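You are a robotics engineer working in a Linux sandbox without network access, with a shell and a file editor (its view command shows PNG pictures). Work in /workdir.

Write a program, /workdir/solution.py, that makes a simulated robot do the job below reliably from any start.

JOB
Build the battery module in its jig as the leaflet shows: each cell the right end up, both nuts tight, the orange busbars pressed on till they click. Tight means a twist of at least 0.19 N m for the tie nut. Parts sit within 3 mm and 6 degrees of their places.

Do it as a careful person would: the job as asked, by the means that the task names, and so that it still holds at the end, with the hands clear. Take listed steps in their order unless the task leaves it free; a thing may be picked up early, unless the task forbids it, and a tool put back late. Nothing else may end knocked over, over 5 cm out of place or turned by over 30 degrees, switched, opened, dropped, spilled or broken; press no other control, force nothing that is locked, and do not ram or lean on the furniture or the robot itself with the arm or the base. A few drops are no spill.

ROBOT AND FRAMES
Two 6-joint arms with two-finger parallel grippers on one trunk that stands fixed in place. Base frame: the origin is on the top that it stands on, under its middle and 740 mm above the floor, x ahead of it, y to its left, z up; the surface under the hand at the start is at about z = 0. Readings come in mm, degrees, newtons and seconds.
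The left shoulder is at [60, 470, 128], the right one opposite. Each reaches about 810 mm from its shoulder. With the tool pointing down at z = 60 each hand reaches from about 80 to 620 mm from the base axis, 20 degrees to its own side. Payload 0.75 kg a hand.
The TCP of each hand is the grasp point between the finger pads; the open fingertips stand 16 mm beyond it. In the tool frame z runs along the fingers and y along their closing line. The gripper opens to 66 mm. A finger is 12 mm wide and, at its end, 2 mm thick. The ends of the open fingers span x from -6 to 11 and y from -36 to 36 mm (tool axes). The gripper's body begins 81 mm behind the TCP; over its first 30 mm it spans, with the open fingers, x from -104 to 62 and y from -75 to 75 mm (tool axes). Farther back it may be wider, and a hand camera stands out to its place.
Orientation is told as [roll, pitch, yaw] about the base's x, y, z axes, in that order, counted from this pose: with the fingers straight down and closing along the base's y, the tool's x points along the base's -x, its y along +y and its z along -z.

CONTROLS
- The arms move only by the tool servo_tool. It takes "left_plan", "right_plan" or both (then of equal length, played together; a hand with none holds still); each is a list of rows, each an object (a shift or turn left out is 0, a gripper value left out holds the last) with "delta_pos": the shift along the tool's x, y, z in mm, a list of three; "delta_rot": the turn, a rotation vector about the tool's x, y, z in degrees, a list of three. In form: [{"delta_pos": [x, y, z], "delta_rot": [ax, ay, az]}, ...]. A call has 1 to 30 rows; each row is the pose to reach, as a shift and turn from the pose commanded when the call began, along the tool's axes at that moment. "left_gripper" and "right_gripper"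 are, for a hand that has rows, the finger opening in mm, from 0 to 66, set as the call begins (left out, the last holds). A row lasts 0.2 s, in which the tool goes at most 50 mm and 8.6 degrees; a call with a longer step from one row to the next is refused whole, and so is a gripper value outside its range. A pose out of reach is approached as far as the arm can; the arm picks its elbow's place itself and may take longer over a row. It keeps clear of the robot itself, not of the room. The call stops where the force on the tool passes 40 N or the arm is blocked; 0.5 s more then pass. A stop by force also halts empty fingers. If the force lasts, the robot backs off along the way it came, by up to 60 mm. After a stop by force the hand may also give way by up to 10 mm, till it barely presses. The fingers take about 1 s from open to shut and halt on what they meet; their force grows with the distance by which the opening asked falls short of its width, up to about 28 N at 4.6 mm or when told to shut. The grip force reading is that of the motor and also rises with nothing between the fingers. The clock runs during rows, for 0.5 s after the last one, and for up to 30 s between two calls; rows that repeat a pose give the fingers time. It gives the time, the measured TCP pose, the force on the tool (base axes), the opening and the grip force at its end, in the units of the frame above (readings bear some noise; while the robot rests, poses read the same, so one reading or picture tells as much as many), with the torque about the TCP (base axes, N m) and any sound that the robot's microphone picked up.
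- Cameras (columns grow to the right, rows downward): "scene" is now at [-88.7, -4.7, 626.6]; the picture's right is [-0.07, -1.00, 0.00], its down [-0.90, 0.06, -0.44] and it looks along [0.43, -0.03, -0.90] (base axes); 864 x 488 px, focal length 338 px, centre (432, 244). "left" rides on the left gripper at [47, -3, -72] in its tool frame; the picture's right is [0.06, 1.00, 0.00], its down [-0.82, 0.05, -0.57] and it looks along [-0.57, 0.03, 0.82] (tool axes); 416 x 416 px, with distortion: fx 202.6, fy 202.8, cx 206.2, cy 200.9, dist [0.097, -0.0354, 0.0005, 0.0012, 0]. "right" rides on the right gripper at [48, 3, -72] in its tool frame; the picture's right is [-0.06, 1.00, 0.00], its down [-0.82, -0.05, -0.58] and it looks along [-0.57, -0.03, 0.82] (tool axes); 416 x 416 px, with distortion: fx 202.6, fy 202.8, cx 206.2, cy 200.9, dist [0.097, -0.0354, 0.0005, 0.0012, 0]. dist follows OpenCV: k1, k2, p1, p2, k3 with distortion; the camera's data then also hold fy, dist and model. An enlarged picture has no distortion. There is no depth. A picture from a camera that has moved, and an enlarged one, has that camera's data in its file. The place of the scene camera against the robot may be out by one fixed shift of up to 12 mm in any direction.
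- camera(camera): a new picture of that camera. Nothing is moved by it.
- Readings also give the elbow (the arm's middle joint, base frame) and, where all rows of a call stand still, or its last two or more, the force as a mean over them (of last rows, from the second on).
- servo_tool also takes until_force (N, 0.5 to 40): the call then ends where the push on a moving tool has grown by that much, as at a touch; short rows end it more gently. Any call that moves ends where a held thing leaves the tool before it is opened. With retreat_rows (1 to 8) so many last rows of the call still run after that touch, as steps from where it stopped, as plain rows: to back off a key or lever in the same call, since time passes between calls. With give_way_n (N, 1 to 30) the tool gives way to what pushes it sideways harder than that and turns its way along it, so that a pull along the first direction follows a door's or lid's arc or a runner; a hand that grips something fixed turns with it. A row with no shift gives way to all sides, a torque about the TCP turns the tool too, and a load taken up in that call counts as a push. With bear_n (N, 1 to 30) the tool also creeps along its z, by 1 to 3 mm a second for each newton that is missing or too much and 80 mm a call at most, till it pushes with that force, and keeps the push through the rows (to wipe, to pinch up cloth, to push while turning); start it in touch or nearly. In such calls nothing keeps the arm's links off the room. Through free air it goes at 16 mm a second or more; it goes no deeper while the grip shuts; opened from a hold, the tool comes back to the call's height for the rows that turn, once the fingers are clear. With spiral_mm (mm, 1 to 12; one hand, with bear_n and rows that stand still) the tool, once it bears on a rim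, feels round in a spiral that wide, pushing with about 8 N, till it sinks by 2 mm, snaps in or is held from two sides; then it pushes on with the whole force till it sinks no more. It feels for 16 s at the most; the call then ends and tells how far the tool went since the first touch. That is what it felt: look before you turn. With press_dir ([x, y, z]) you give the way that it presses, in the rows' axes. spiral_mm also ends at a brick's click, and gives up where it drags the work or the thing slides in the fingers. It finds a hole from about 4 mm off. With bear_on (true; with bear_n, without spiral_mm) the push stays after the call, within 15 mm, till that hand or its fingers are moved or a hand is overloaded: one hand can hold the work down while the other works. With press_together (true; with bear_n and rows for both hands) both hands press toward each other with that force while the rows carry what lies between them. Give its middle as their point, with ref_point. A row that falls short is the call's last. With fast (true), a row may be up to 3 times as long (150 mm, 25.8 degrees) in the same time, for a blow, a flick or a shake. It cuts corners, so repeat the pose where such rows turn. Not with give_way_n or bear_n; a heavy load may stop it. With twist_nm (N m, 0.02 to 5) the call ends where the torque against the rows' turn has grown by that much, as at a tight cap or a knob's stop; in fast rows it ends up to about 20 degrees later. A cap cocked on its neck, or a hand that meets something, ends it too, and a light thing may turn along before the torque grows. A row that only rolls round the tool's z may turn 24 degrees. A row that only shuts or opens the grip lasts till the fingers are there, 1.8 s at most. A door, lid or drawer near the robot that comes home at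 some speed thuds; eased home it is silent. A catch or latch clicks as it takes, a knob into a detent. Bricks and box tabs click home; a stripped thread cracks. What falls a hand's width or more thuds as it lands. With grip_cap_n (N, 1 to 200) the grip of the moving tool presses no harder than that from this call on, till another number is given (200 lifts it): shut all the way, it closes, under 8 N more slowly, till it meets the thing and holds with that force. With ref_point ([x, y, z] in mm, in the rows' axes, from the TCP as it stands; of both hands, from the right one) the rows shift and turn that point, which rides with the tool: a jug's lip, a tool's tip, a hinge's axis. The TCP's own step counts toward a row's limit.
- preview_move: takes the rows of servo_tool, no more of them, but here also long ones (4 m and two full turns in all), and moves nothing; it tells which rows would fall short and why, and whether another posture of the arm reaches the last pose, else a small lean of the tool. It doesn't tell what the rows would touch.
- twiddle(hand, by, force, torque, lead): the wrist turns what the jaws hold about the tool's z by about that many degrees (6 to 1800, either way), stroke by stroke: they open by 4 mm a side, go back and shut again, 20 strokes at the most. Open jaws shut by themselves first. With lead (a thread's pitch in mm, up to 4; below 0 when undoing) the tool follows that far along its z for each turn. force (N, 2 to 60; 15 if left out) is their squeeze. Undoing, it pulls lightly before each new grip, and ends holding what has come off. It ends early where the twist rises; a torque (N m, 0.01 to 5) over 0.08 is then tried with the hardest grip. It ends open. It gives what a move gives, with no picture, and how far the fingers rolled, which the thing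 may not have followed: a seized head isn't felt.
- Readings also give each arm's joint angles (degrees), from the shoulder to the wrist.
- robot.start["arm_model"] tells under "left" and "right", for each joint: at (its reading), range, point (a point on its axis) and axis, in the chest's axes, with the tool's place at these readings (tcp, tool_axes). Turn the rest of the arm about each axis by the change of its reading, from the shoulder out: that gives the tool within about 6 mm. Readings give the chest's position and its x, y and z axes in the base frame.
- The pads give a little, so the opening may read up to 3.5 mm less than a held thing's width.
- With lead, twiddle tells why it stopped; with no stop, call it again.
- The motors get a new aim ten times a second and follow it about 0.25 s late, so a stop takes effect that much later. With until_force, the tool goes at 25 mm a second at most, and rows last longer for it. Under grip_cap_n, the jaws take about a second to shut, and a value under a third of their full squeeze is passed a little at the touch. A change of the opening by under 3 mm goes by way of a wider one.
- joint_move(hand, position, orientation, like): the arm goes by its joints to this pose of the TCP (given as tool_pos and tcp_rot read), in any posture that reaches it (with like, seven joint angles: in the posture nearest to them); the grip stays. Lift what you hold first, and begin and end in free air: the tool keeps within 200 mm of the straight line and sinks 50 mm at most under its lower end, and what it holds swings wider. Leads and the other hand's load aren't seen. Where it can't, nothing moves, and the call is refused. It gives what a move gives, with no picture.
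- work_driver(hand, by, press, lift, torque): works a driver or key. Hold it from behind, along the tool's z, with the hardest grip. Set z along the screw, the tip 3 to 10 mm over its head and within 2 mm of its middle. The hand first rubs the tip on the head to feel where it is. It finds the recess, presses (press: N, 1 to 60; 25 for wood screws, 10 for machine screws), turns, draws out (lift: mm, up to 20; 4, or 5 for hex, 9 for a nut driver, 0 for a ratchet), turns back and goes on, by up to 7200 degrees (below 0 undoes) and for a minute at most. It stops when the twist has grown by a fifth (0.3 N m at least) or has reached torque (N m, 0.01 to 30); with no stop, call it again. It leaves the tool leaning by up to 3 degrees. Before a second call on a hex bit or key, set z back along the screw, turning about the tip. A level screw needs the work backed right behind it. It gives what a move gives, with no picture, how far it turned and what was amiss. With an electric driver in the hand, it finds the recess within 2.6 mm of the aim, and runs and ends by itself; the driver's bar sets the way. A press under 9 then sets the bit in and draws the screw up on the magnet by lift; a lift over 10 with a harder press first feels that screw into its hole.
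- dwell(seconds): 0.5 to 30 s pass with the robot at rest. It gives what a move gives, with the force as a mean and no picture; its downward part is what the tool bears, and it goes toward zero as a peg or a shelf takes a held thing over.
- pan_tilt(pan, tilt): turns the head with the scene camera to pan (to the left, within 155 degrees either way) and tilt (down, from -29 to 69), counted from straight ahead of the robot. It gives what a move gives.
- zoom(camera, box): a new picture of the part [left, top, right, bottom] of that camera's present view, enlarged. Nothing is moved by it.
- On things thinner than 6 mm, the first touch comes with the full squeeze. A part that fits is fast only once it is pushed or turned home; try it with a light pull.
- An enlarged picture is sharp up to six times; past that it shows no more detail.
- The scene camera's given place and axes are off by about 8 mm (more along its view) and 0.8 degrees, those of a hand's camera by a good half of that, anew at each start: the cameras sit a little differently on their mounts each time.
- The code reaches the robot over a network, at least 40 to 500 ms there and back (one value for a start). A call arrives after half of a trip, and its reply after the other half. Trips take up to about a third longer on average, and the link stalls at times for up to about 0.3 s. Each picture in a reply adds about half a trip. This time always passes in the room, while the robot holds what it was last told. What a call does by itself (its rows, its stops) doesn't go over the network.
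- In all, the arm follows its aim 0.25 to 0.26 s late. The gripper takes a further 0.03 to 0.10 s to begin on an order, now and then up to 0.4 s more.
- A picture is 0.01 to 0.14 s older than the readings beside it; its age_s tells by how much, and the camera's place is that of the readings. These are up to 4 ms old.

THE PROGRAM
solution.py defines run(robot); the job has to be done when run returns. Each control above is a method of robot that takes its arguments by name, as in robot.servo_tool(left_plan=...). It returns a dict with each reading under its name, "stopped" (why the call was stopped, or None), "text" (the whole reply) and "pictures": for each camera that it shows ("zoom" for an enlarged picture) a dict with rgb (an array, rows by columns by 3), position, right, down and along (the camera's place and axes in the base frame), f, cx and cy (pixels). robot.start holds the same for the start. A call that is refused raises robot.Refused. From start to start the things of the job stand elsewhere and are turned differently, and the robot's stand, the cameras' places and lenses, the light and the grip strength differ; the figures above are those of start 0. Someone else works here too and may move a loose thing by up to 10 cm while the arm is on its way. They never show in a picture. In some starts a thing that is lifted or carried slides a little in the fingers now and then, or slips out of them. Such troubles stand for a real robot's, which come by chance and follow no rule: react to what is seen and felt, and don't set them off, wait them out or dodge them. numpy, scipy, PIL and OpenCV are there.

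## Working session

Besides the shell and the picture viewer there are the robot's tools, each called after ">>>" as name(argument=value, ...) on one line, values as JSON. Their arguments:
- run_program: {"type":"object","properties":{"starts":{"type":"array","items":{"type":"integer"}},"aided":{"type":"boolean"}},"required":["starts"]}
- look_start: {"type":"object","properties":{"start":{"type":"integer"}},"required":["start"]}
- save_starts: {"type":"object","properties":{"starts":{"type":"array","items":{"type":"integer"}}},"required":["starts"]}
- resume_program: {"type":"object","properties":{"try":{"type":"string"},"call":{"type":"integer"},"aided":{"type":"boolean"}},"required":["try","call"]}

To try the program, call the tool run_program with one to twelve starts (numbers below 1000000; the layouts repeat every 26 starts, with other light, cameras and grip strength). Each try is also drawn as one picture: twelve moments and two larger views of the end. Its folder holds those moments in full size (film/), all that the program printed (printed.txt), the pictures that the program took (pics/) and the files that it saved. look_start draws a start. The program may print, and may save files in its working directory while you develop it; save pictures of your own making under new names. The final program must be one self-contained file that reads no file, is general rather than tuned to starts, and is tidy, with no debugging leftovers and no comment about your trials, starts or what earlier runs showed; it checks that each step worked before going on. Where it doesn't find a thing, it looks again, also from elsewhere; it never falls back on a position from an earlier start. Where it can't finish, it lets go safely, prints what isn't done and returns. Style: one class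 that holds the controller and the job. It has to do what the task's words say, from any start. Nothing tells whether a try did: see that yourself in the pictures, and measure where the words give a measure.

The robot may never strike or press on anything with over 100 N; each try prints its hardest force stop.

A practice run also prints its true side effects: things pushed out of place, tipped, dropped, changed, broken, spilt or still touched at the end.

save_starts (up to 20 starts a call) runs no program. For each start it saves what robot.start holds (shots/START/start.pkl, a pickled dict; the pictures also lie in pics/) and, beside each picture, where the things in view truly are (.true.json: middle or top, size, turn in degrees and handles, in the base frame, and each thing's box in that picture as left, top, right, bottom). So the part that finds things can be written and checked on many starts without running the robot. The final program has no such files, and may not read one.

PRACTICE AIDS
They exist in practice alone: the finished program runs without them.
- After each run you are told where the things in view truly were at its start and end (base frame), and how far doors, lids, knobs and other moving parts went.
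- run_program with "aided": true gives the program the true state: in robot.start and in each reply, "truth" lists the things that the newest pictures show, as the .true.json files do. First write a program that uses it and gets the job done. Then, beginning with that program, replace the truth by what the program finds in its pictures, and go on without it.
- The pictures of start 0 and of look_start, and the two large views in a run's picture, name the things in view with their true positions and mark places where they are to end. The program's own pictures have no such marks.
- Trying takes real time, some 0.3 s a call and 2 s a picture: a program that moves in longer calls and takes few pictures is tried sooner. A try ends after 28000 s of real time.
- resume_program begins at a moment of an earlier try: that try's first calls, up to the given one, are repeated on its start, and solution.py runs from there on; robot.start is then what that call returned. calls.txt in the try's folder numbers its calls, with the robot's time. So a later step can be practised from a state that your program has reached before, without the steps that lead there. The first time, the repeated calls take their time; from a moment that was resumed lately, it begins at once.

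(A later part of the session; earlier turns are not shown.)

View /workdir/pics/m.png

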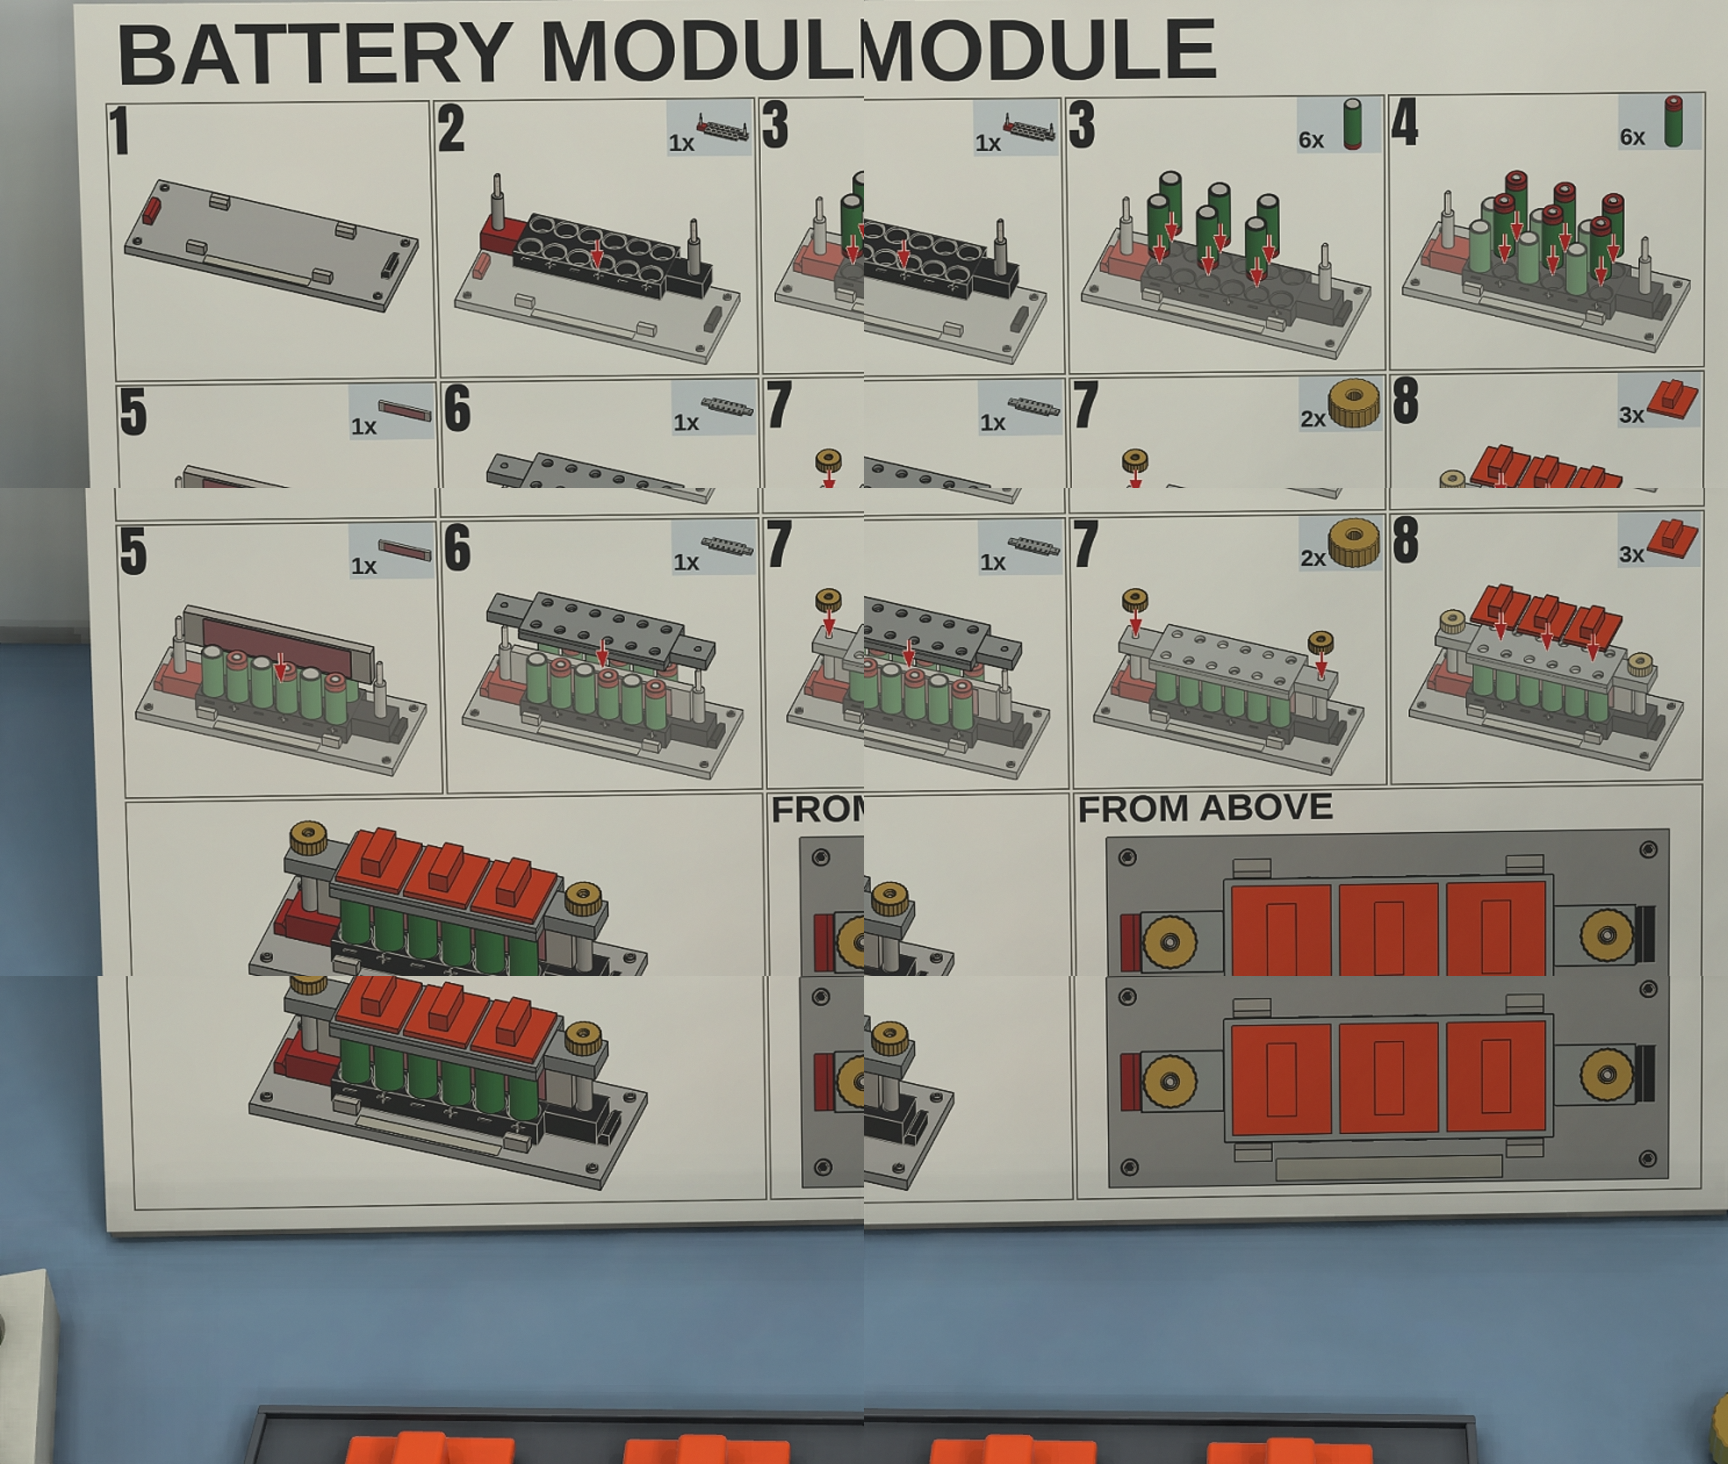

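```bash
cd /workdir; cat > solution.py <<'EOF'
import numpy as np, cv2
def run(robot):
    s=robot.start
    r=robot.pan_tilt(pan=0,tilt=62)
    r=robot.camera(camera='scene')
    p=r['pictures']['scene']
    def proj(P):
        d=np.array(P)-p['position']
        return np.array([d@p['right'],d@p['down']])/(d@p['along'])*p['f']+[p['cx'],p['cy']]
    for P in ([86,-235,20],[115,138,21],[308,-268,7],[400,340,39],[407,63,17],[280,60,10],[450,-160,10],[280,0,10]):
        u=proj(P)
        w=88
        z=robot.zoom(camera='scene',box=[int(u[0]-w),int(u[1]-w*.56),int(u[0]+w),int(u[1]+w*.56)])
        print(z['text'])
EOF
```

```text
(no output)
```

>>> run_program(starts=[1])

```text
start 1: the program ran to its end; ended at 2 s after 10 calls; force stops 0; side effects: none; picture: runs/003_start1/film.png
truly, at the start (base frame, mm): lower cell holder middle [86.0, -235.0, 47.0], turned -106.0 degrees; cooling plate middle [115.0, 138.0, 21.0], turned -82.0 degrees; upper cell holder middle [308.0, -268.0, 7.0], turned 109.0 degrees; module cell middle [397.0, 362.0, 39.0], turned -77.0 degrees; module cell middle [342.0, 395.0, 39.0], turned -30.0 degrees; module cell middle [362.0, 309.0, 39.0], turned 17.0 degrees; module cell middle [431.0, 415.0, 39.0], turned 64.0 degrees; module cell middle [461.0, 287.0, 39.0], turned 111.0 degrees; module cell middle [371.0, 266.0, 39.0], turned 158.0 degrees; module cell middle [416.0, 276.0, 39.0], turned -155.0 degrees; module cell middle [352.0, 352.0, 39.0], turned -108.0 degrees; module cell middle [406.0, 319.0, 39.0], turned -61.0 degrees; module cell middle [441.0, 372.0, 39.0], turned -14.0 degrees; module cell middle [387.0, 405.0, 39.0], turned 33.0 degrees; module cell middle [451.0, 329.0, 39.0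], turned 80.0 degrees; insulated busbar middle [408.0, 143.0, 17.0], turned -91.0 degrees
truly, at the end (base frame, mm): lower cell holder middle [86.0, -235.0, 47.0], turned -106.0 degrees; cooling plate middle [115.0, 138.0, 21.0], turned -82.0 degrees; upper cell holder middle [308.0, -268.0, 7.0], turned 109.0 degrees; module cell middle [397.0, 362.0, 39.0], turned -77.0 degrees; module cell middle [342.0, 395.0, 39.0], turned -30.0 degrees; module cell middle [362.0, 309.0, 39.0], turned 17.0 degrees; module cell middle [431.0, 415.0, 39.0], turned 64.0 degrees; module cell middle [461.0, 287.0, 39.0], turned 111.0 degrees; module cell middle [371.0, 266.0, 39.0], turned 158.0 degrees; module cell middle [416.0, 276.0, 39.0], turned -155.0 degrees; module cell middle [352.0, 352.0, 39.0], turned -108.0 degrees; module cell middle [406.0, 319.0, 39.0], turned -61.0 degrees; module cell middle [441.0, 372.0, 39.0], turned -14.0 degrees; module cell middle [387.0, 405.0, 39.0], turned 33.0 degrees; module cell middle [451.0, 329.0, 39.0], turned 80.0 degrees; insulated busbar middle [408.0, 143.0, 17.0], turned -91.0 degrees
4.91 times; it has an f, cx and cy of its own
4.91 times; it has an f, cx and cy of its own
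4.91 times; it has an f, cx and cy of its own
4.91 times; it has an f, cx and cy of its own
4.91 times; it has an f, cx and cy of its own
4.91 times; it has an f, cx and cy of its own
4.91 times; it has an f, cx and cy of its own
4.91 times; it has an f, cx and cy of its own
```

```bash
cd /workdir; cat > mont.py <<'EOF'
import sys,cv2,numpy as np,glob
# usage: mont.py cols scale files...
cols=int(sys.argv[1]); sc=float(sys.argv[2]); fs=sys.argv[3:]
ims=[]
for f in fs:
    im=cv2.imread(f); im=cv2.resize(im,None,fx=sc,fy=sc,interpolation=cv2.INTER_AREA if sc<1 else cv2.INTER_CUBIC)
    cv2.putText(im,f.split('/')[-1][:-4],(3,13),0,0.45,(0,255,255),1); ims.append(im)
h=max(i.shape[0] for i in ims); w=max(i.shape[1] for i in ims)
rows=(len(ims)+cols-1)//cols
m=np.zeros((rows*h,cols*w,3),np.uint8)
for k,i in enumerate(ims): m[k//cols*h:k//cols*h+i.shape[0],k%cols*w:k%cols*w+i.shape[1]]=i
cv2.imwrite('/workdir/pics/m.png',m)
EOF
python3 mont.py 2 1 runs/003_start1/pics/00[3-8]_zoom.png
```

```text
(no output)
```

View /workdir/pics/m.png

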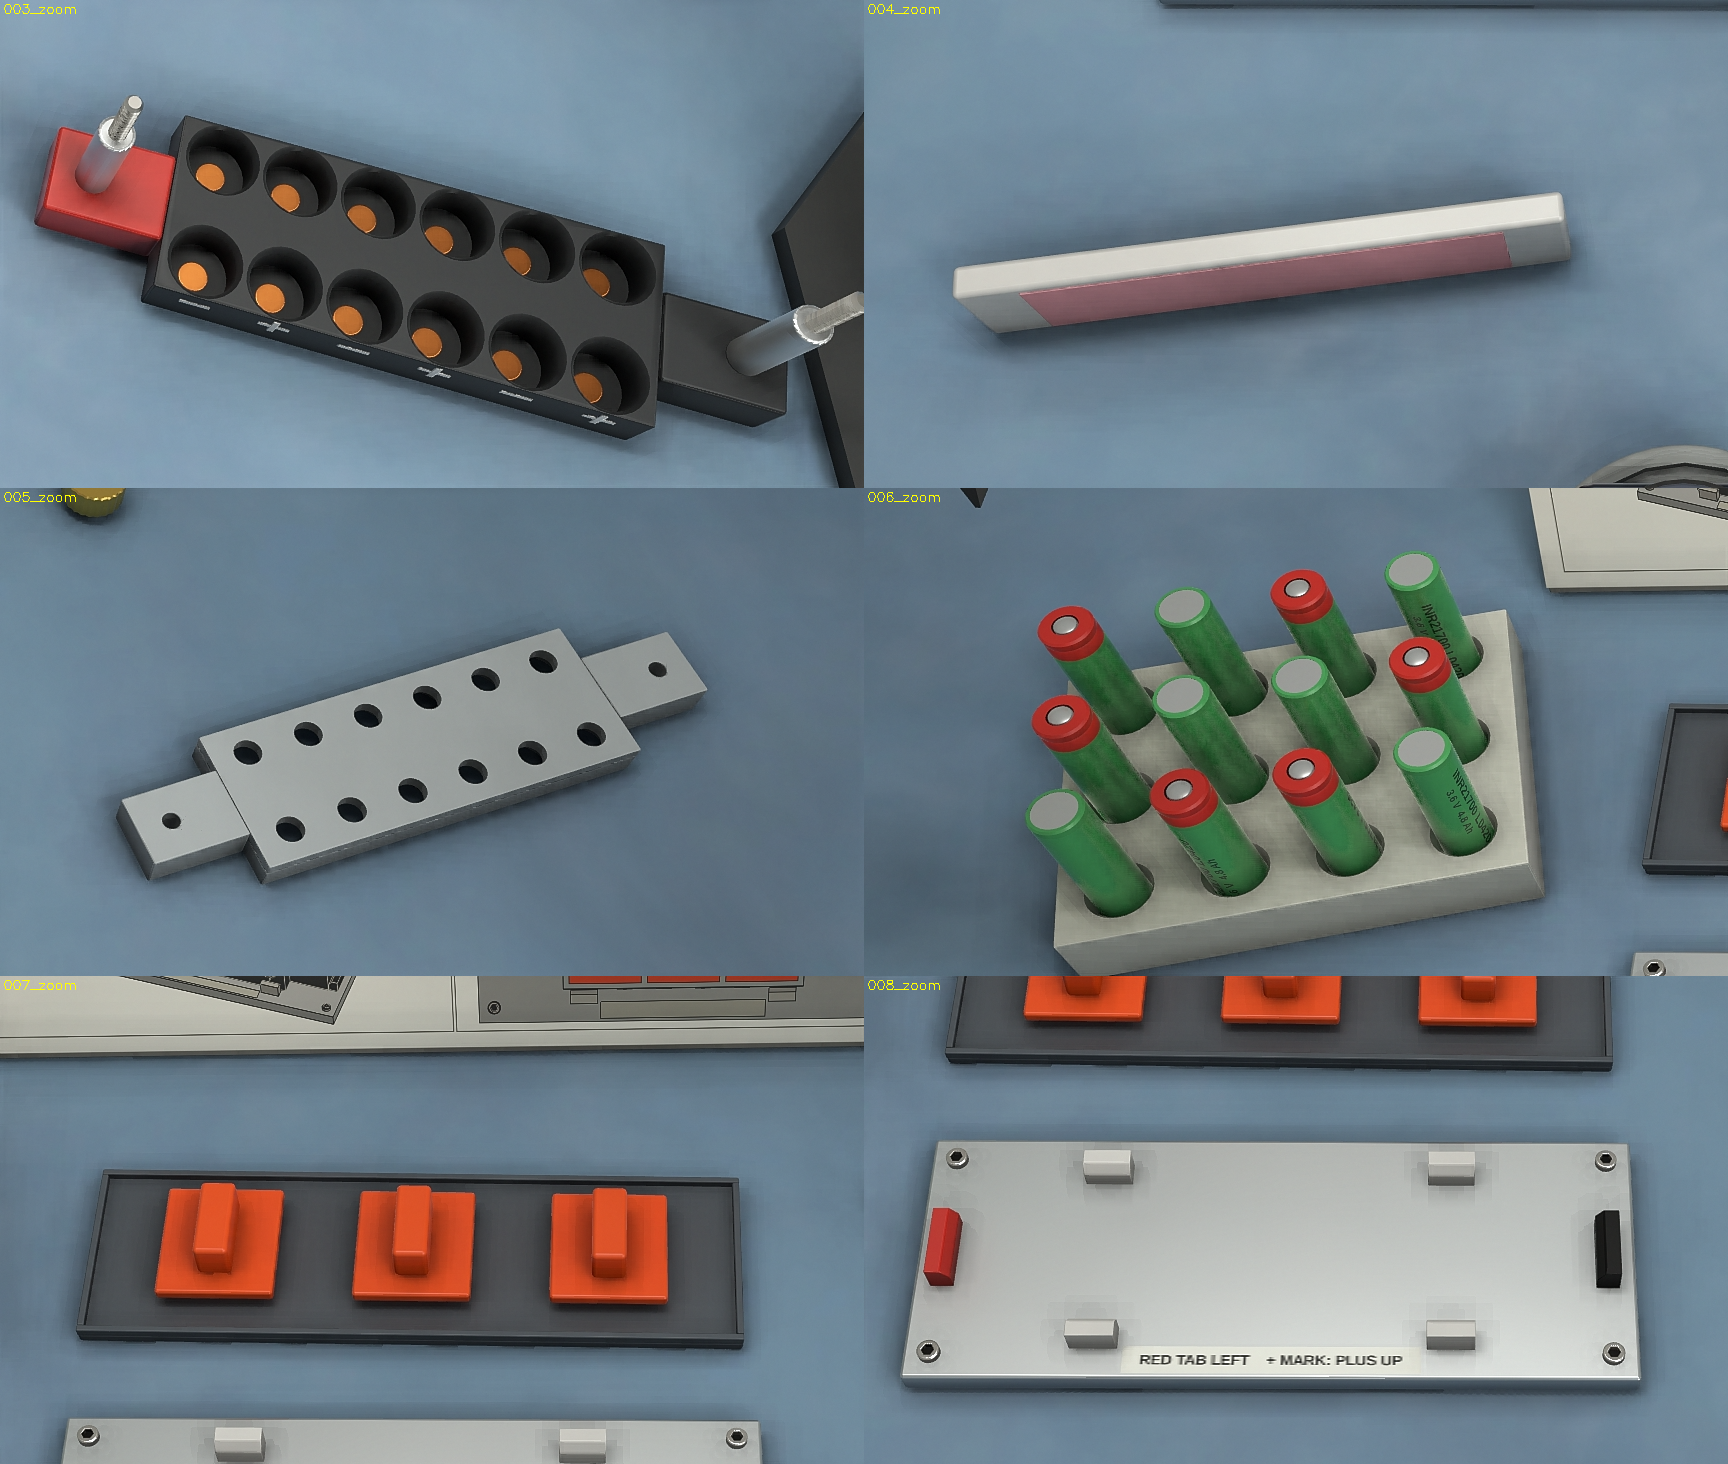

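```bash
cd /workdir; cat > dev.py <<'EOF'
import numpy as np, cv2, pickle, time
from scipy.spatial.transform import Rotation as Rot
R0=np.diag([-1.,1,-1])
def rpy2R(r): return Rot.from_euler('xyz',r,degrees=True).as_matrix()@R0
def rv(R): return Rot.from_matrix(R).as_rotvec(degrees=True)
def Rv(v): return Rot.from_rotvec(v,degrees=True).as_matrix()
np.set_printoptions(precision=2,suppress=True,linewidth=160)
class Dev:
    def __init__(s,robot):
        s.r=robot; s.last=robot.start; s.log=[]
    def pose(s,h): return np.array(s.last[h+'_tool_pos']),rpy2R(s.last[h+'_tcp_rot'])
    def servo(s,h,rows,grip=None,**k):
        a={h+'_plan':[{'delta_pos':[float(x) for x in p],'delta_rot':[float(x) for x in r]} for p,r in rows]}
        if grip is not None: a[h+'_gripper']=grip
        s.last=s.r.servo_tool(**a,**k); return s.last
    def step(s,h,dp,dr=(0,0,0),grip=None,v=30,hold=0,**k):
        p,R=s.pose(h); dp=R.T@np.array(dp,float); dr=R.T@np.array(dr,float)
        n=int(max(1,np.ceil(np.linalg.norm(dp)/v),np.ceil(np.linalg.norm(dr)/7)))
        return s.servo(h,[(dp*(i+1)/n,dr*(i+1)/n) for i in range(n)]+[(dp,dr)]*hold,grip,**k)
    def goto(s,h,P,rpy,grip=None,n=2):
        Rt=rpy2R(rpy)
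        for i in range(n):
            p,R=s.pose(h); s.step(h,np.array(P)-p,rv(Rt@R.T),grip)
    def show(s,h,tag=''):
        l=s.last; print(tag,l['t'],l[h+'_tool_pos'],l[h+'_tcp_rot'],'F',l[h+'_force'],'M',l[h+'_moment'],'g',l[h+'_grip_width'],l[h+'_grasp_force'],l['stopped'] or '')
    def snap(s,cam,box=None,tag=''):
        if box is None: p=s.r.camera(camera=cam)['pictures'][cam]
        else: p=s.r.zoom(camera=cam,box=box)['pictures']['zoom']
        s.log.append(dict(cam=cam,box=box,tag=tag,pic=p,read={k:v for k,v in s.last.items() if k not in('pictures','text')}))
        return p
    def save(s): pickle.dump(s.log,open('log.pkl','wb'))
EOF
cat > solution.py <<'EOF'
import sys,os; sys.path.insert(0,'/workdir')
print(os.getcwd(), os.path.exists('/workdir/dev.py'))
from dev import *
def run(robot):
    d=Dev(robot); h='left'
    t=time.time()
    d.goto(h,[280,130,150],[0,0,-90],n=1); d.show(h); print(d.last['text'][-300:], d.last['pictures'].keys(), time.time()-t)
    for i in range(4):
        d.goto(h,[280,130,150],[0,0,-90],n=1); d.show(h)
    for ax in range(3):
        for sg in (1,-1):
            for i in range(8):
                v=np.zeros(3); v[ax]=sg*1.0
                d.step(h,v); d.show(h,f'{ax} {sg}')
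    print(time.time()-t)
    p=d.snap(h); p=d.snap(h,[0,0,416,416]); print({k:(v if k!='rgb' else v.shape) for k,v in p.items()})
    p=d.snap(h,[104,0,312,208]); print({k:(v if k!='rgb' else v.shape) for k,v in p.items()})
    p=d.snap(h,[0,100,416,208]); print({k:(v if k!='rgb' else v.shape) for k,v in p.items()})
    print(time.time()-t)
    d.save()
EOF
```

```text
(no output)
```

>>> run_program(starts=[1])

```text
start 1: the program ran to its end; ended at 44 s after 57 calls; force stops 0; side effects: none; picture: runs/004_start1/film.png
truly, at the start (base frame, mm): lower cell holder middle [86.0, -235.0, 47.0], turned -106.0 degrees; cooling plate middle [115.0, 138.0, 21.0], turned -82.0 degrees; upper cell holder middle [308.0, -268.0, 7.0], turned 109.0 degrees; module cell middle [397.0, 362.0, 39.0], turned -77.0 degrees; module cell middle [342.0, 395.0, 39.0], turned -30.0 degrees; module cell middle [362.0, 309.0, 39.0], turned 17.0 degrees; module cell middle [431.0, 415.0, 39.0], turned 64.0 degrees; module cell middle [461.0, 287.0, 39.0], turned 111.0 degrees; module cell middle [371.0, 266.0, 39.0], turned 158.0 degrees; module cell middle [416.0, 276.0, 39.0], turned -155.0 degrees; module cell middle [352.0, 352.0, 39.0], turned -108.0 degrees; module cell middle [406.0, 319.0, 39.0], turned -61.0 degrees; module cell middle [441.0, 372.0, 39.0], turned -14.0 degrees; module cell middle [387.0, 405.0, 39.0], turned 33.0 degrees; module cell middle [451.0, 329.0, 39.0], turned 80.0 degrees; insulated busbar middle [408.0, 143.0, 17.0], turned -91.0 degrees
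truly, at the end (base frame, mm): lower cell holder middle [86.0, -235.0, 47.0], turned -106.0 degrees; cooling plate middle [115.0, 138.0, 21.0], turned -82.0 degrees; upper cell holder middle [308.0, -268.0, 7.0], turned 109.0 degrees; module cell middle [397.0, 362.0, 39.0], turned -77.0 degrees; module cell middle [342.0, 395.0, 39.0], turned -30.0 degrees; module cell middle [362.0, 309.0, 39.0], turned 17.0 degrees; module cell middle [431.0, 415.0, 39.0], turned 64.0 degrees; module cell middle [461.0, 287.0, 39.0], turned 111.0 degrees; module cell middle [371.0, 266.0, 39.0], turned 158.0 degrees; module cell middle [416.0, 276.0, 39.0], turned -155.0 degrees; module cell middle [352.0, 352.0, 39.0], turned -108.0 degrees; module cell middle [406.0, 319.0, 39.0], turned -61.0 degrees; module cell middle [441.0, 372.0, 39.0], turned -14.0 degrees; module cell middle [387.0, 405.0, 39.0], turned 33.0 degrees; module cell middle [451.0, 329.0, 39.0], turned 80.0 degrees; insulated busbar middle [408.0, 143.0, 17.0], turned -91.0 degrees
-1 31.3 [282.0, 132.5, 145.9] [-0.1, 0.7, -89.7] F [-2.0, 3.9, -3.0] M [-0.2, -0.13, 0.01] g 66.0 0.0 
2 1 32.1 [281.8, 132.1, 146.8] [-0.1, 0.7, -89.7] F [-3.0, 4.9, -3.5] M [-0.15, -0.11, -0.06] g 66.0 0.1 
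2 1 32.9 [282.3, 131.6, 148.5] [-0.1, 0.6, -89.7] F [-3.0, 4.7, -3.3] M [-0.15, -0.16, 0.01] g 66.0 0.1 
2 1 33.7 [282.0, 131.6, 148.8] [-0.1, 0.6, -89.7] F [-1.6, 5.4, -3.9] M [-0.12, -0.12, -0.02] g 66.0 0.1 
2 1 34.4 [281.6, 132.0, 149.3] [-0.2, 0.7, -89.7] F [-3.2, 5.0, -3.1] M [-0.15, -0.14, -0.02] g 66.0 0.1 
2 1 35.2 [281.6, 131.5, 150.3] [-0.1, 0.7, -89.7] F [-2.1, 4.7, -3.6] M [-0.13, -0.13, -0.02] g 66.0 0.0 
2 1 36.0 [281.5, 131.5, 150.5] [-0.2, 0.7, -89.7] F [-1.9, 3.2, -3.2] M [-0.18, -0.16, -0.01] g 66.0 0.0 
2 1 36.7 [281.4, 132.0, 150.8] [-0.2, 0.8, -89.7] F [-2.1, 2.8, -3.7] M [-0.1, -0.09, 0.01] g 66.0 0.1 
2 1 37.5 [281.7, 131.6, 152.0] [-0.2, 0.8, -89.7] F [-1.5, 4.2, -3.6] M [-0.15, -0.12, 0.0] g 66.0 0.1 
2 -1 38.3 [281.7, 131.5, 152.3] [-0.2, 0.7, -89.7] F [-1.8, 3.6, -3.9] M [-0.13, -0.15, -0.01] g 66.0 0.0 
2 -1 39.0 [281.8, 131.3, 152.4] [-0.2, 0.7, -89.7] F [-1.9, 3.4, -2.5] M [0.13, 0.04, -0.03] g 66.0 0.1 
2 -1 39.8 [281.9, 130.5, 152.4] [-0.1, 0.6, -89.7] F [1.8, -0.6, 1.6] M [0.2, 0.11, 0.0] g 66.0 0.1 
2 -1 40.6 [282.2, 130.0, 152.4] [0.0, 0.4, -89.7] F [1.3, -3.4, 1.1] M [0.16, 0.1, 0.01] g 66.0 0.1 
2 -1 41.4 [282.5, 129.6, 152.3] [0.1, 0.3, -89.7] F [2.9, -2.8, 2.6] M [0.14, 0.1, 0.01] g 66.0 0.1 
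2 -1 42.3 [282.6, 129.5, 152.2] [0.2, 0.2, -89.7] F [2.3, -2.3, 2.8] M [0.15, 0.07, -0.01] g 66.0 0.1 
2 -1 43.0 [282.2, 130.1, 150.6] [0.1, 0.3, -89.7] F [3.0, -2.4, 2.7] M [0.19, 0.1, 0.0] g 66.0 0.0 
2 -1 43.8 [282.4, 129.8, 150.2] [0.1, 0.2, -89.7] F [2.4, -3.0, 3.2] M [0.21, 0.09, -0.01] g 66.0 0.1 
26.510037183761597
{'position': array([279.7, 177.9, 220.8]), 'right': array([1.  , 0.06, 0.  ]), 'down': array([ 0.05, -0.82,  0.57]), 'along': array([ 0.04, -0.57, -0.82]), 'f': 213.8, 'cx': 207.0, 'cy': 200.7, 'age_s': 0.034, 'rgb': (416, 416, 3)}
{'position': array([279.7, 177.9, 220.7]), 'right': array([1.  , 0.06, 0.  ]), 'down': array([ 0.05, -0.82,  0.57]), 'along': array([ 0.04, -0.57, -0.82]), 'f': 414.2, 'cx': 204.9, 'cy': 394.9, 'age_s': 0.034, 'rgb': (416, 416, 3)}
{'position': array([279.7, 177.9, 220.7]), 'right': array([1.  , 0.06, 0.  ]), 'down': array([ 0.05, -0.82,  0.57]), 'along': array([ 0.04, -0.57, -0.82]), 'f': 214.7, 'cx': 206.8, 'cy': 216.4, 'age_s': 0.025, 'rgb': (416, 416, 3)}
28.54685926437378
```

```bash
cd /workdir; cat runs/004_start1/printed.txt | cut -c1-330; ls runs/004_start1 runs/004_start1/pics | head -30
```

```text
/workdir/runs/004_start1 True
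 3.3 [280.5, 133.7, 149.8] [0.1, 0.7, -89.4] F [-4.0, 7.1, -1.7] M [0.13, 0.12, 0.04] g 66.0 0.1 
sp_force: 0.1
right_joint angles: [0.1, -3.9, 0.0, 99.0, -0.1, 85.4, -0.2]
right_elbow: [99.5, -470.7, 430.2]
left joints allow a turn about the tool's z of: [140.0, -200.0]
chest position: [-0.1, 0.1, 128.1]
chest axes: [[1.0, 0.0, 0.0], [0.0, 1.0, 0.0], [0.0, 0.0, 1.0]]
head pan, tilt: [2.3, 60.5] dict_keys([]) 1.4645519256591797
 4.1 [280.1, 130.7, 149.9] [0.4, 0.2, -90.2] F [-3.9, 7.0, -1.1] M [0.2, 0.01, 0.03] g 66.0 0.1 
 4.8 [279.0, 128.2, 149.8] [-0.1, -0.4, -90.5] F [-4.8, 6.5, -2.3] M [0.06, -0.06, 0.0] g 66.0 0.1 
 5.6 [279.3, 127.7, 149.7] [-0.2, -0.3, -90.3] F [-2.8, 4.9, -2.2] M [-0.21, -0.07, -0.01] g 66.0 0.0 
 6.4 [281.0, 129.3, 149.7] [0.0, 0.0, -90.0] F [-0.1, -0.9, 0.6] M [-0.07, 0.02, 0.01] g 66.0 0.0 
0 1 7.1 [281.5, 129.6, 150.1] [0.2, 0.1, -89.8] F [-1.9, 2.3, 0.2] M [-0.06, 0.04, 0.02] g 66.0 0.1 
0 1 7.9 [281.8, 129.8, 150.1] [0.2, 0.1, -89.8] F [-3.0, 3.7, -0.9] M [-0.08, 0.02, 0.05] g 66.0 0.1 
0 1 8.7 [283.0, 130.3, 149.9] [0.2, 0.1, -89.6] F [-3.7, 5.6, -1.7] M [-0.11, -0.03, 0.03] g 66.0 0.1 
0 1 9.4 [283.8, 130.8, 150.1] [0.2, 0.1, -89.7] F [-4.1, 5.6, -1.8] M [-0.13, -0.04, 0.04] g 66.0 0.0 
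0 1 10.2 [284.1, 130.9, 150.2] [0.2, 0.1, -89.7] F [-3.5, 5.8, -1.6] M [-0.02, 0.08, 0.03] g 66.0 0.1 
0 1 11.0 [285.0, 131.0, 149.8] [0.2, 0.1, -89.7] F [-5.7, 6.2, -2.7] M [-0.08, 0.02, 0.05] g 66.0 0.1 
0 1 11.8 [285.9, 130.8, 150.5] [0.3, 0.0, -89.7] F [-4.8, 6.6, -2.1] M [-0.19, -0.05, 0.03] g 66.0 0.0 
0 1 12.5 [287.0, 130.7, 150.0] [0.3, 0.1, -89.7] F [-6.0, 6.5, -2.3] M [-0.16, -0.05, 0.01] g 66.0 0.1 
0 -1 13.3 [287.1, 130.6, 150.1] [0.3, 0.0, -89.7] F [-3.2, 4.7, -0.9] M [-0.09, 0.0, 0.01] g 66.0 0.1 
0 -1 14.1 [287.2, 130.5, 150.2] [0.3, 0.0, -89.7] F [-2.2, 3.1, -0.1] M [-0.05, 0.04, -0.03] g 66.0 0.0 
0 -1 14.8 [287.1, 130.5, 150.1] [0.3, 0.0, -89.7] F [0.2, -0.8, 1.9] M [0.05, 0.04, 0.0] g 66.0 0.1 
0 -1 15.6 [287.1, 130.6, 150.0] [0.3, 0.1, -89.7] F [0.5, -0.2, 1.6] M [0.02, 0.12, 0.03] g 66.0 0.0 
0 -1 16.4 [286.5, 130.2, 149.9] [0.3, 0.1, -89.7] F [1.8, -3.6, 2.6] M [0.08, 0.09, -0.02] g 66.0 0.2 
0 -1 17.1 [285.0, 129.5, 149.8] [0.3, 0.1, -89.7] F [2.3, -3.0, 1.5] M [-0.01, 0.07, 0.01] g 66.0 0.0 
0 -1 17.9 [283.7, 129.9, 148.3] [0.1, 0.3, -89.7] F [3.3, -4.9, 2.4] M [0.05, 0.11, -0.01] g 66.0 0.1 
0 -1 18.8 [282.0, 130.6, 146.9] [0.0, 0.5, -89.7] F [1.2, -1.8, -0.1] M [-0.02, 0.0, -0.01] g 66.0 0.1 
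1 1 19.5 [282.0, 130.7, 146.9] [0.0, 0.5, -89.7] F [3.2, -3.2, 1.2] M [0.03, -0.03, 0.02] g 66.0 0.0 
1 1 20.3 [281.9, 130.8, 146.8] [0.0, 0.5, -89.7] F [2.1, -5.1, 1.2] M [-0.03, -0.03, -0.01] g 66.0 0.1 
1 1 21.1 [281.6, 131.6, 145.4] [-0.1, 0.7, -89.7] F [3.2, -6.1, 1.4] M [0.19, 0.08, 0.0] g 66.0 0.1 
1 1 21.8 [281.5, 132.3, 144.8] [-0.2, 0.8, -89.7] F [3.3, -7.5, 2.3] M [0.15, 0.07, 0.03] g 66.0 0.0 
1 1 22.6 [281.6, 133.6, 143.6] [-0.3, 1.0, -89.7] F [4.7, -7.3, 1.9] M [0.09, 0.03, -0.03] g 66.0 0.0 
1 1 23.4 [281.5, 134.6, 143.1] [-0.4, 1.1, -89.7] F [4.9, -7.3, 1.3] M [0.18, 0.05, 0.01] g 66.0 0.0 
1 1 24.1 [281.3, 135.1, 142.2] [-0.5, 1.2, -89.7] F [4.8, -9.4, 1.6] M [0.12, 0.06, 0.04] g 66.0 0.1 
1 1 24.9 [281.3, 136.2, 141.0] [-0.5, 1.3, -89.7] F [4.5, -8.6, 0.6] M [0.18, 0.1, 0.01] g 66.0 0.0 
1 -1 25.7 [281.3, 136.3, 141.0] [-0.5, 1.3, -89.7] F [5.1, -7.2, 1.3] M [0.14, 0.03, -0.01] g 66.0 0.0 
1 -1 26.5 [281.3, 136.3, 141.1] [-0.5, 1.3, -89.7] F [0.9, -1.7, -2.3] M [-0.08, -0.07, 0.0] g 66.0 0.1 
1 -1 27.4 [281.3, 136.3, 141.4] [-0.5, 1.3, -89.7] F [-0.7, -1.1, -2.1] M [-0.03, -0.03, -0.03] g 66.0 0.1 
1 -1 28.2 [281.6, 135.9, 142.4] [-0.4, 1.2, -89.7] F [-1.3, 2.5, -3.8] M [-0.04, -0.11, -0.01] g 66.0 0.0 
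1 -1 29.0 [281.7, 135.7, 142.7] [-0.4, 1.1, -89.7] F [-0.4, 2.6, -3.5] M [-0.06, -0.06, -0.04] g 66.0 0.1 
1 -1 29.7 [282.3, 134.4, 144.0] [-0.3, 0.9, -89.7] F [-2.2, 3.2, -3.3] M [-0.1, -0.12, -0.04] g 66.0 0.0 
1 -1 30.5 [281.7, 133.9, 144.8] [-0.2, 0.8, -89.7] F [-1.5, 4.5, -3.3] M [-0.08, -0.11, -0.05] g 66.0 0.1 
1 -1 31.3 [282.0, 132.5, 145.9] [-0.1, 0.7, -89.7] F [-2.0, 3.9, -3.0] M [-0.2, -0.13, 0.01] g 66.0 0.0 
2 1 32.1 [281.8, 132.1, 146.8] [-0.1, 0.7, -89.7] F [-3.0, 4.9, -3.5] M [-0.15, -0.11, -0.06] g 66.0 0.1 
2 1 32.9 [282.3, 131.6, 148.5] [-0.1, 0.6, -89.7] F [-3.0, 4.7, -3.3] M [-0.15, -0.16, 0.01] g 66.0 0.1 
2 1 33.7 [282.0, 131.6, 148.8] [-0.1, 0.6, -89.7] F [-1.6, 5.4, -3.9] M [-0.12, -0.12, -0.02] g 66.0 0.1 
2 1 34.4 [281.6, 132.0, 149.3] [-0.2, 0.7, -89.7] F [-3.2, 5.0, -3.1] M [-0.15, -0.14, -0.02] g 66.0 0.1 
2 1 35.2 [281.6, 131.5, 150.3] [-0.1, 0.7, -89.7] F [-2.1, 4.7, -3.6] M [-0.13, -0.13, -0.02] g 66.0 0.0 
2 1 36.0 [281.5, 131.5, 150.5] [-0.2, 0.7, -89.7] F [-1.9, 3.2, -3.2] M [-0.18, -0.16, -0.01] g 66.0 0.0 
2 1 36.7 [281.4, 132.0, 150.8] [-0.2, 0.8, -89.7] F [-2.1, 2.8, -3.7] M [-0.1, -0.09, 0.01] g 66.0 0.1 
2 1 37.5 [281.7, 131.6, 152.0] [-0.2, 0.8, -89.7] F [-1.5, 4.2, -3.6] M [-0.15, -0.12, 0.0] g 66.0 0.1 
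2 -1 38.3 [281.7, 131.5, 152.3] [-0.2, 0.7, -89.7] F [-1.8, 3.6, -3.9] M [-0.13, -0.15, -0.01] g 66.0 0.0 
2 -1 39.0 [281.8, 131.3, 152.4] [-0.2, 0.7, -89.7] F [-1.9, 3.4, -2.5] M [0.13, 0.04, -0.03] g 66.0 0.1 
2 -1 39.8 [281.9, 130.5, 152.4] [-0.1, 0.6, -89.7] F [1.8, -0.6, 1.6] M [0.2, 0.11, 0.0] g 66.0 0.1 
2 -1 40.6 [282.2, 130.0, 152.4] [0.0, 0.4, -89.7] F [1.3, -3.4, 1.1] M [0.16, 0.1, 0.01] g 66.0 0.1 
2 -1 41.4 [282.5, 129.6, 152.3] [0.1, 0.3, -89.7] F [2.9, -2.8, 2.6] M [0.14, 0.1, 0.01] g 66.0 0.1 
2 -1 42.3 [282.6, 129.5, 152.2] [0.2, 0.2, -89.7] F [2.3, -2.3, 2.8] M [0.15, 0.07, -0.01] g 66.0 0.1 
2 -1 43.0 [282.2, 130.1, 150.6] [0.1, 0.3, -89.7] F [3.0, -2.4, 2.7] M [0.19, 0.1, 0.0] g 66.0 0.0 
2 -1 43.8 [282.4, 129.8, 150.2] [0.1, 0.2, -89.7] F [2.4, -3.0, 3.2] M [0.21, 0.09, -0.01] g 66.0 0.1 
26.510037183761597
{'position': array([279.7, 177.9, 220.8]), 'right': array([1.  , 0.06, 0.  ]), 'down': array([ 0.05, -0.82,  0.57]), 'along': array([ 0.04, -0.57, -0.82]), 'f': 213.8, 'cx': 207.0, 'cy': 200.7, 'age_s': 0.034, 'rgb': (416, 416, 3)}
{'position': array([279.7, 177.9, 220.7]), 'right': array([1.  , 0.06, 0.  ]), 'down': array([ 0.05, -0.82,  0.57]), 'along': array([ 0.04, -0.57, -0.82]), 'f': 414.2, 'cx': 204.9, 'cy': 394.9, 'age_s': 0.034, 'rgb': (416, 416, 3)}
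{'position': array([279.7, 177.9, 220.7]), 'right': array([1.  , 0.06, 0.  ]), 'down': array([ 0.05, -0.82,  0.57]), 'along': array([ 0.04, -0.57, -0.82]), 'f': 214.7, 'cx': 206.8, 'cy': 216.4, 'age_s': 0.025, 'rgb': (416, 416, 3)}
28.54685926437378
runs/004_start1:
calls.txt
film
film.png
log.pkl
pics
printed.txt
solution.py

runs/004_start1/pics:
000_left.json
000_left.png
000_right.json
000_right.png
000_scene.json
000_scene.png
062_left.json
062_left.png
063_zoom.json
063_zoom.png
064_zoom.json
064_zoom.png
065_zoom.json
065_zoom.png
```

```bash
cd /workdir; python3 mont.py 2 1.5 runs/004_start1/pics/06*.png; cat runs/004_start1/pics/06*.json
```

```text
{"position": [279.7, 177.9, 220.8], "right": [0.9979, 0.0646, 0.0027], "down": [0.0515, -0.8187, 0.5719], "along": [0.0391, -0.5705, -0.8204], "f": 202.6, "cx": 206.2, "cy": 200.9, "fy": 202.8, "dist": [0.097, -0.0354, 0.0005, 0.0012, 0], "model": "radial", "age_s": 0.044}{"position": [279.7, 177.9, 220.8], "right": [0.9979, 0.0646, 0.0027], "down": [0.0515, -0.8187, 0.5719], "along": [0.0391, -0.5705, -0.8204], "f": 213.8, "cx": 207.0, "cy": 200.7, "age_s": 0.034}{"position": [279.7, 177.9, 220.7], "right": [0.9979, 0.0646, 0.0026], "down": [0.0515, -0.8187, 0.5718], "along": [0.0391, -0.5704, -0.8204], "f": 414.2, "cx": 204.9, "cy": 394.9, "age_s": 0.034}{"position": [279.7, 177.9, 220.7], "right": [0.9979, 0.0646, 0.0026], "down": [0.0515, -0.8188, 0.5718], "along": [0.039, -0.5704, -0.8205], "f": 214.7, "cx": 206.8, "cy": 216.4, "age_s": 0.025}
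```

View /workdir/pics/m.png

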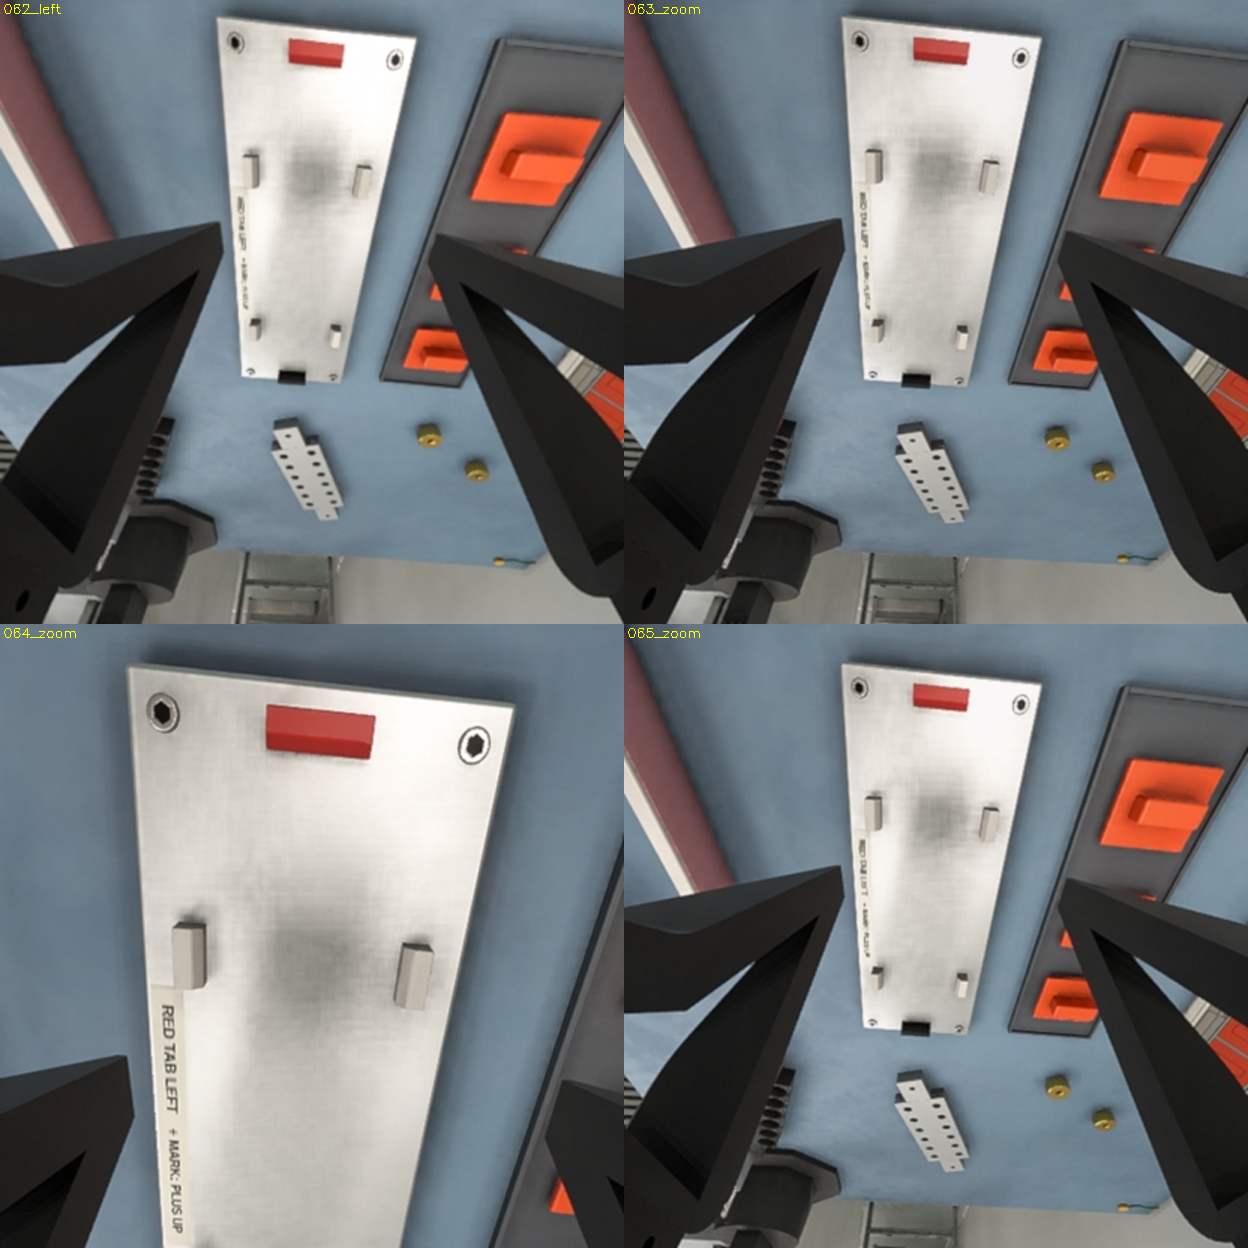

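```bash
cd /workdir; cat > solution.py <<'EOF'
import sys,os; sys.path.insert(0,'/workdir')
from dev import *
def run(robot):
    d=Dev(robot)
    d.last=robot.pan_tilt(pan=0,tilt=62)
    p=d.snap('scene')
    def proj(P):
        q=np.array(P)-p['position']
        return np.array([q@p['right'],q@p['down']])/(q@p['along'])*p['f']+[p['cx'],p['cy']]
    def zs(P,tag,w=80):
        u=proj(P); d.snap('scene',[int(u[0]-w),int(u[1]-w*.56),int(u[0]+w),int(u[1]+w*.56)],tag)
    for P,tag in (([86,-235,20],'lower'),([115,138,21],'plate'),([308,-268,7],'upper'),([400,340,39],'cells'),([407,63,17],'bus'),([280,60,10],'jig'),([450,-160,10],'nut')):
        zs(P,tag,88)
    def view(h,T,yaw,z,tag,pitch=0,roll=0,back=25):
        R=Rot.from_euler('z',yaw,degrees=True).as_matrix()@Rot.from_euler('xy',[roll,pitch],degrees=True).as_matrix()@R0
        P=np.array(T,float)-R[:,2]*z-R[:,0]*back
        rpy=Rot.from_matrix(R@R0.T).as_euler('xyz',degrees=True)
        q,_=d.pose(h)
        if np.linalg.norm((q-P)[:2])>130:
            d.step(h,[0,0,max(0,170-q[2])]); d.goto(h,[P[0],P[1],max(170,P[2])],rpy,n=1)
        d.goto(h,P,rpy,n=1)
        d.step(h,[0,0,0])
        d.snap(h,[0,0,416,416],tag); d.snap(h,[104,0,312,208],tag)
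    h='left'
    for yaw in (-20,-70,-120): view(h,[400,340,74],yaw,60,'cells')
    for yaw in (-90,-45,0): view(h,[407,140,20],yaw,60,'bus')
    for y in (160,100,40):
        for yaw in (-140,-90,-45,0,45): view(h,[280,y,10],yaw,130,'jig')
    for pitch,roll in ((-25,0),(20,0),(0,20),(0,-20)): view(h,[280,100,10],-90,140,'jig',pitch,roll)
    for yaw in (-82,-40,8): view(h,[115,138,20],yaw,110,'plate')
    d.step(h,[0,0,60]); d.goto(h,[330,330,220],[0,0,0])
    h='right'
    for yaw in (0,45,109): view(h,[308,-268,10],yaw,110,'upper')
    view(h,[330,-330,10],109,60,'upper')
    for yaw in (74,30,120,164): view(h,[86,-235,20],yaw,130,'lower')
    for pitch,roll in ((-25,0),(0,25),(0,-25)): view(h,[100,-200,20],74,150,'lower',pitch,roll)
    for yaw in (0,45,90): view(h,[450,-160,10],yaw,50,'nut')
    for y in (-40,20,80):
        for yaw in (0,45,90,135): view(h,[280,y,10],yaw,130,'jig')
    d.goto(h,[300,-100,200],[0,0,0])
    for g in (66,30,10,0):
        d.step(h,[0,0,0],grip=g,hold=5); d.show(h); zs([300,-100,215],'finger',72); d.snap(h,[0,0,416,416],'finger')
    d.goto(h,[300,-100,200],[0,0,90]); zs([300,-100,215],'finger',72)
    d.step(h,[0,0,0],grip=30,hold=5)
    d.goto(h,[300,-100,200],[0,-40,0]); zs([300,-100,215],'finger',72)
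    d.save()
EOF
```

```text
(no output)
```

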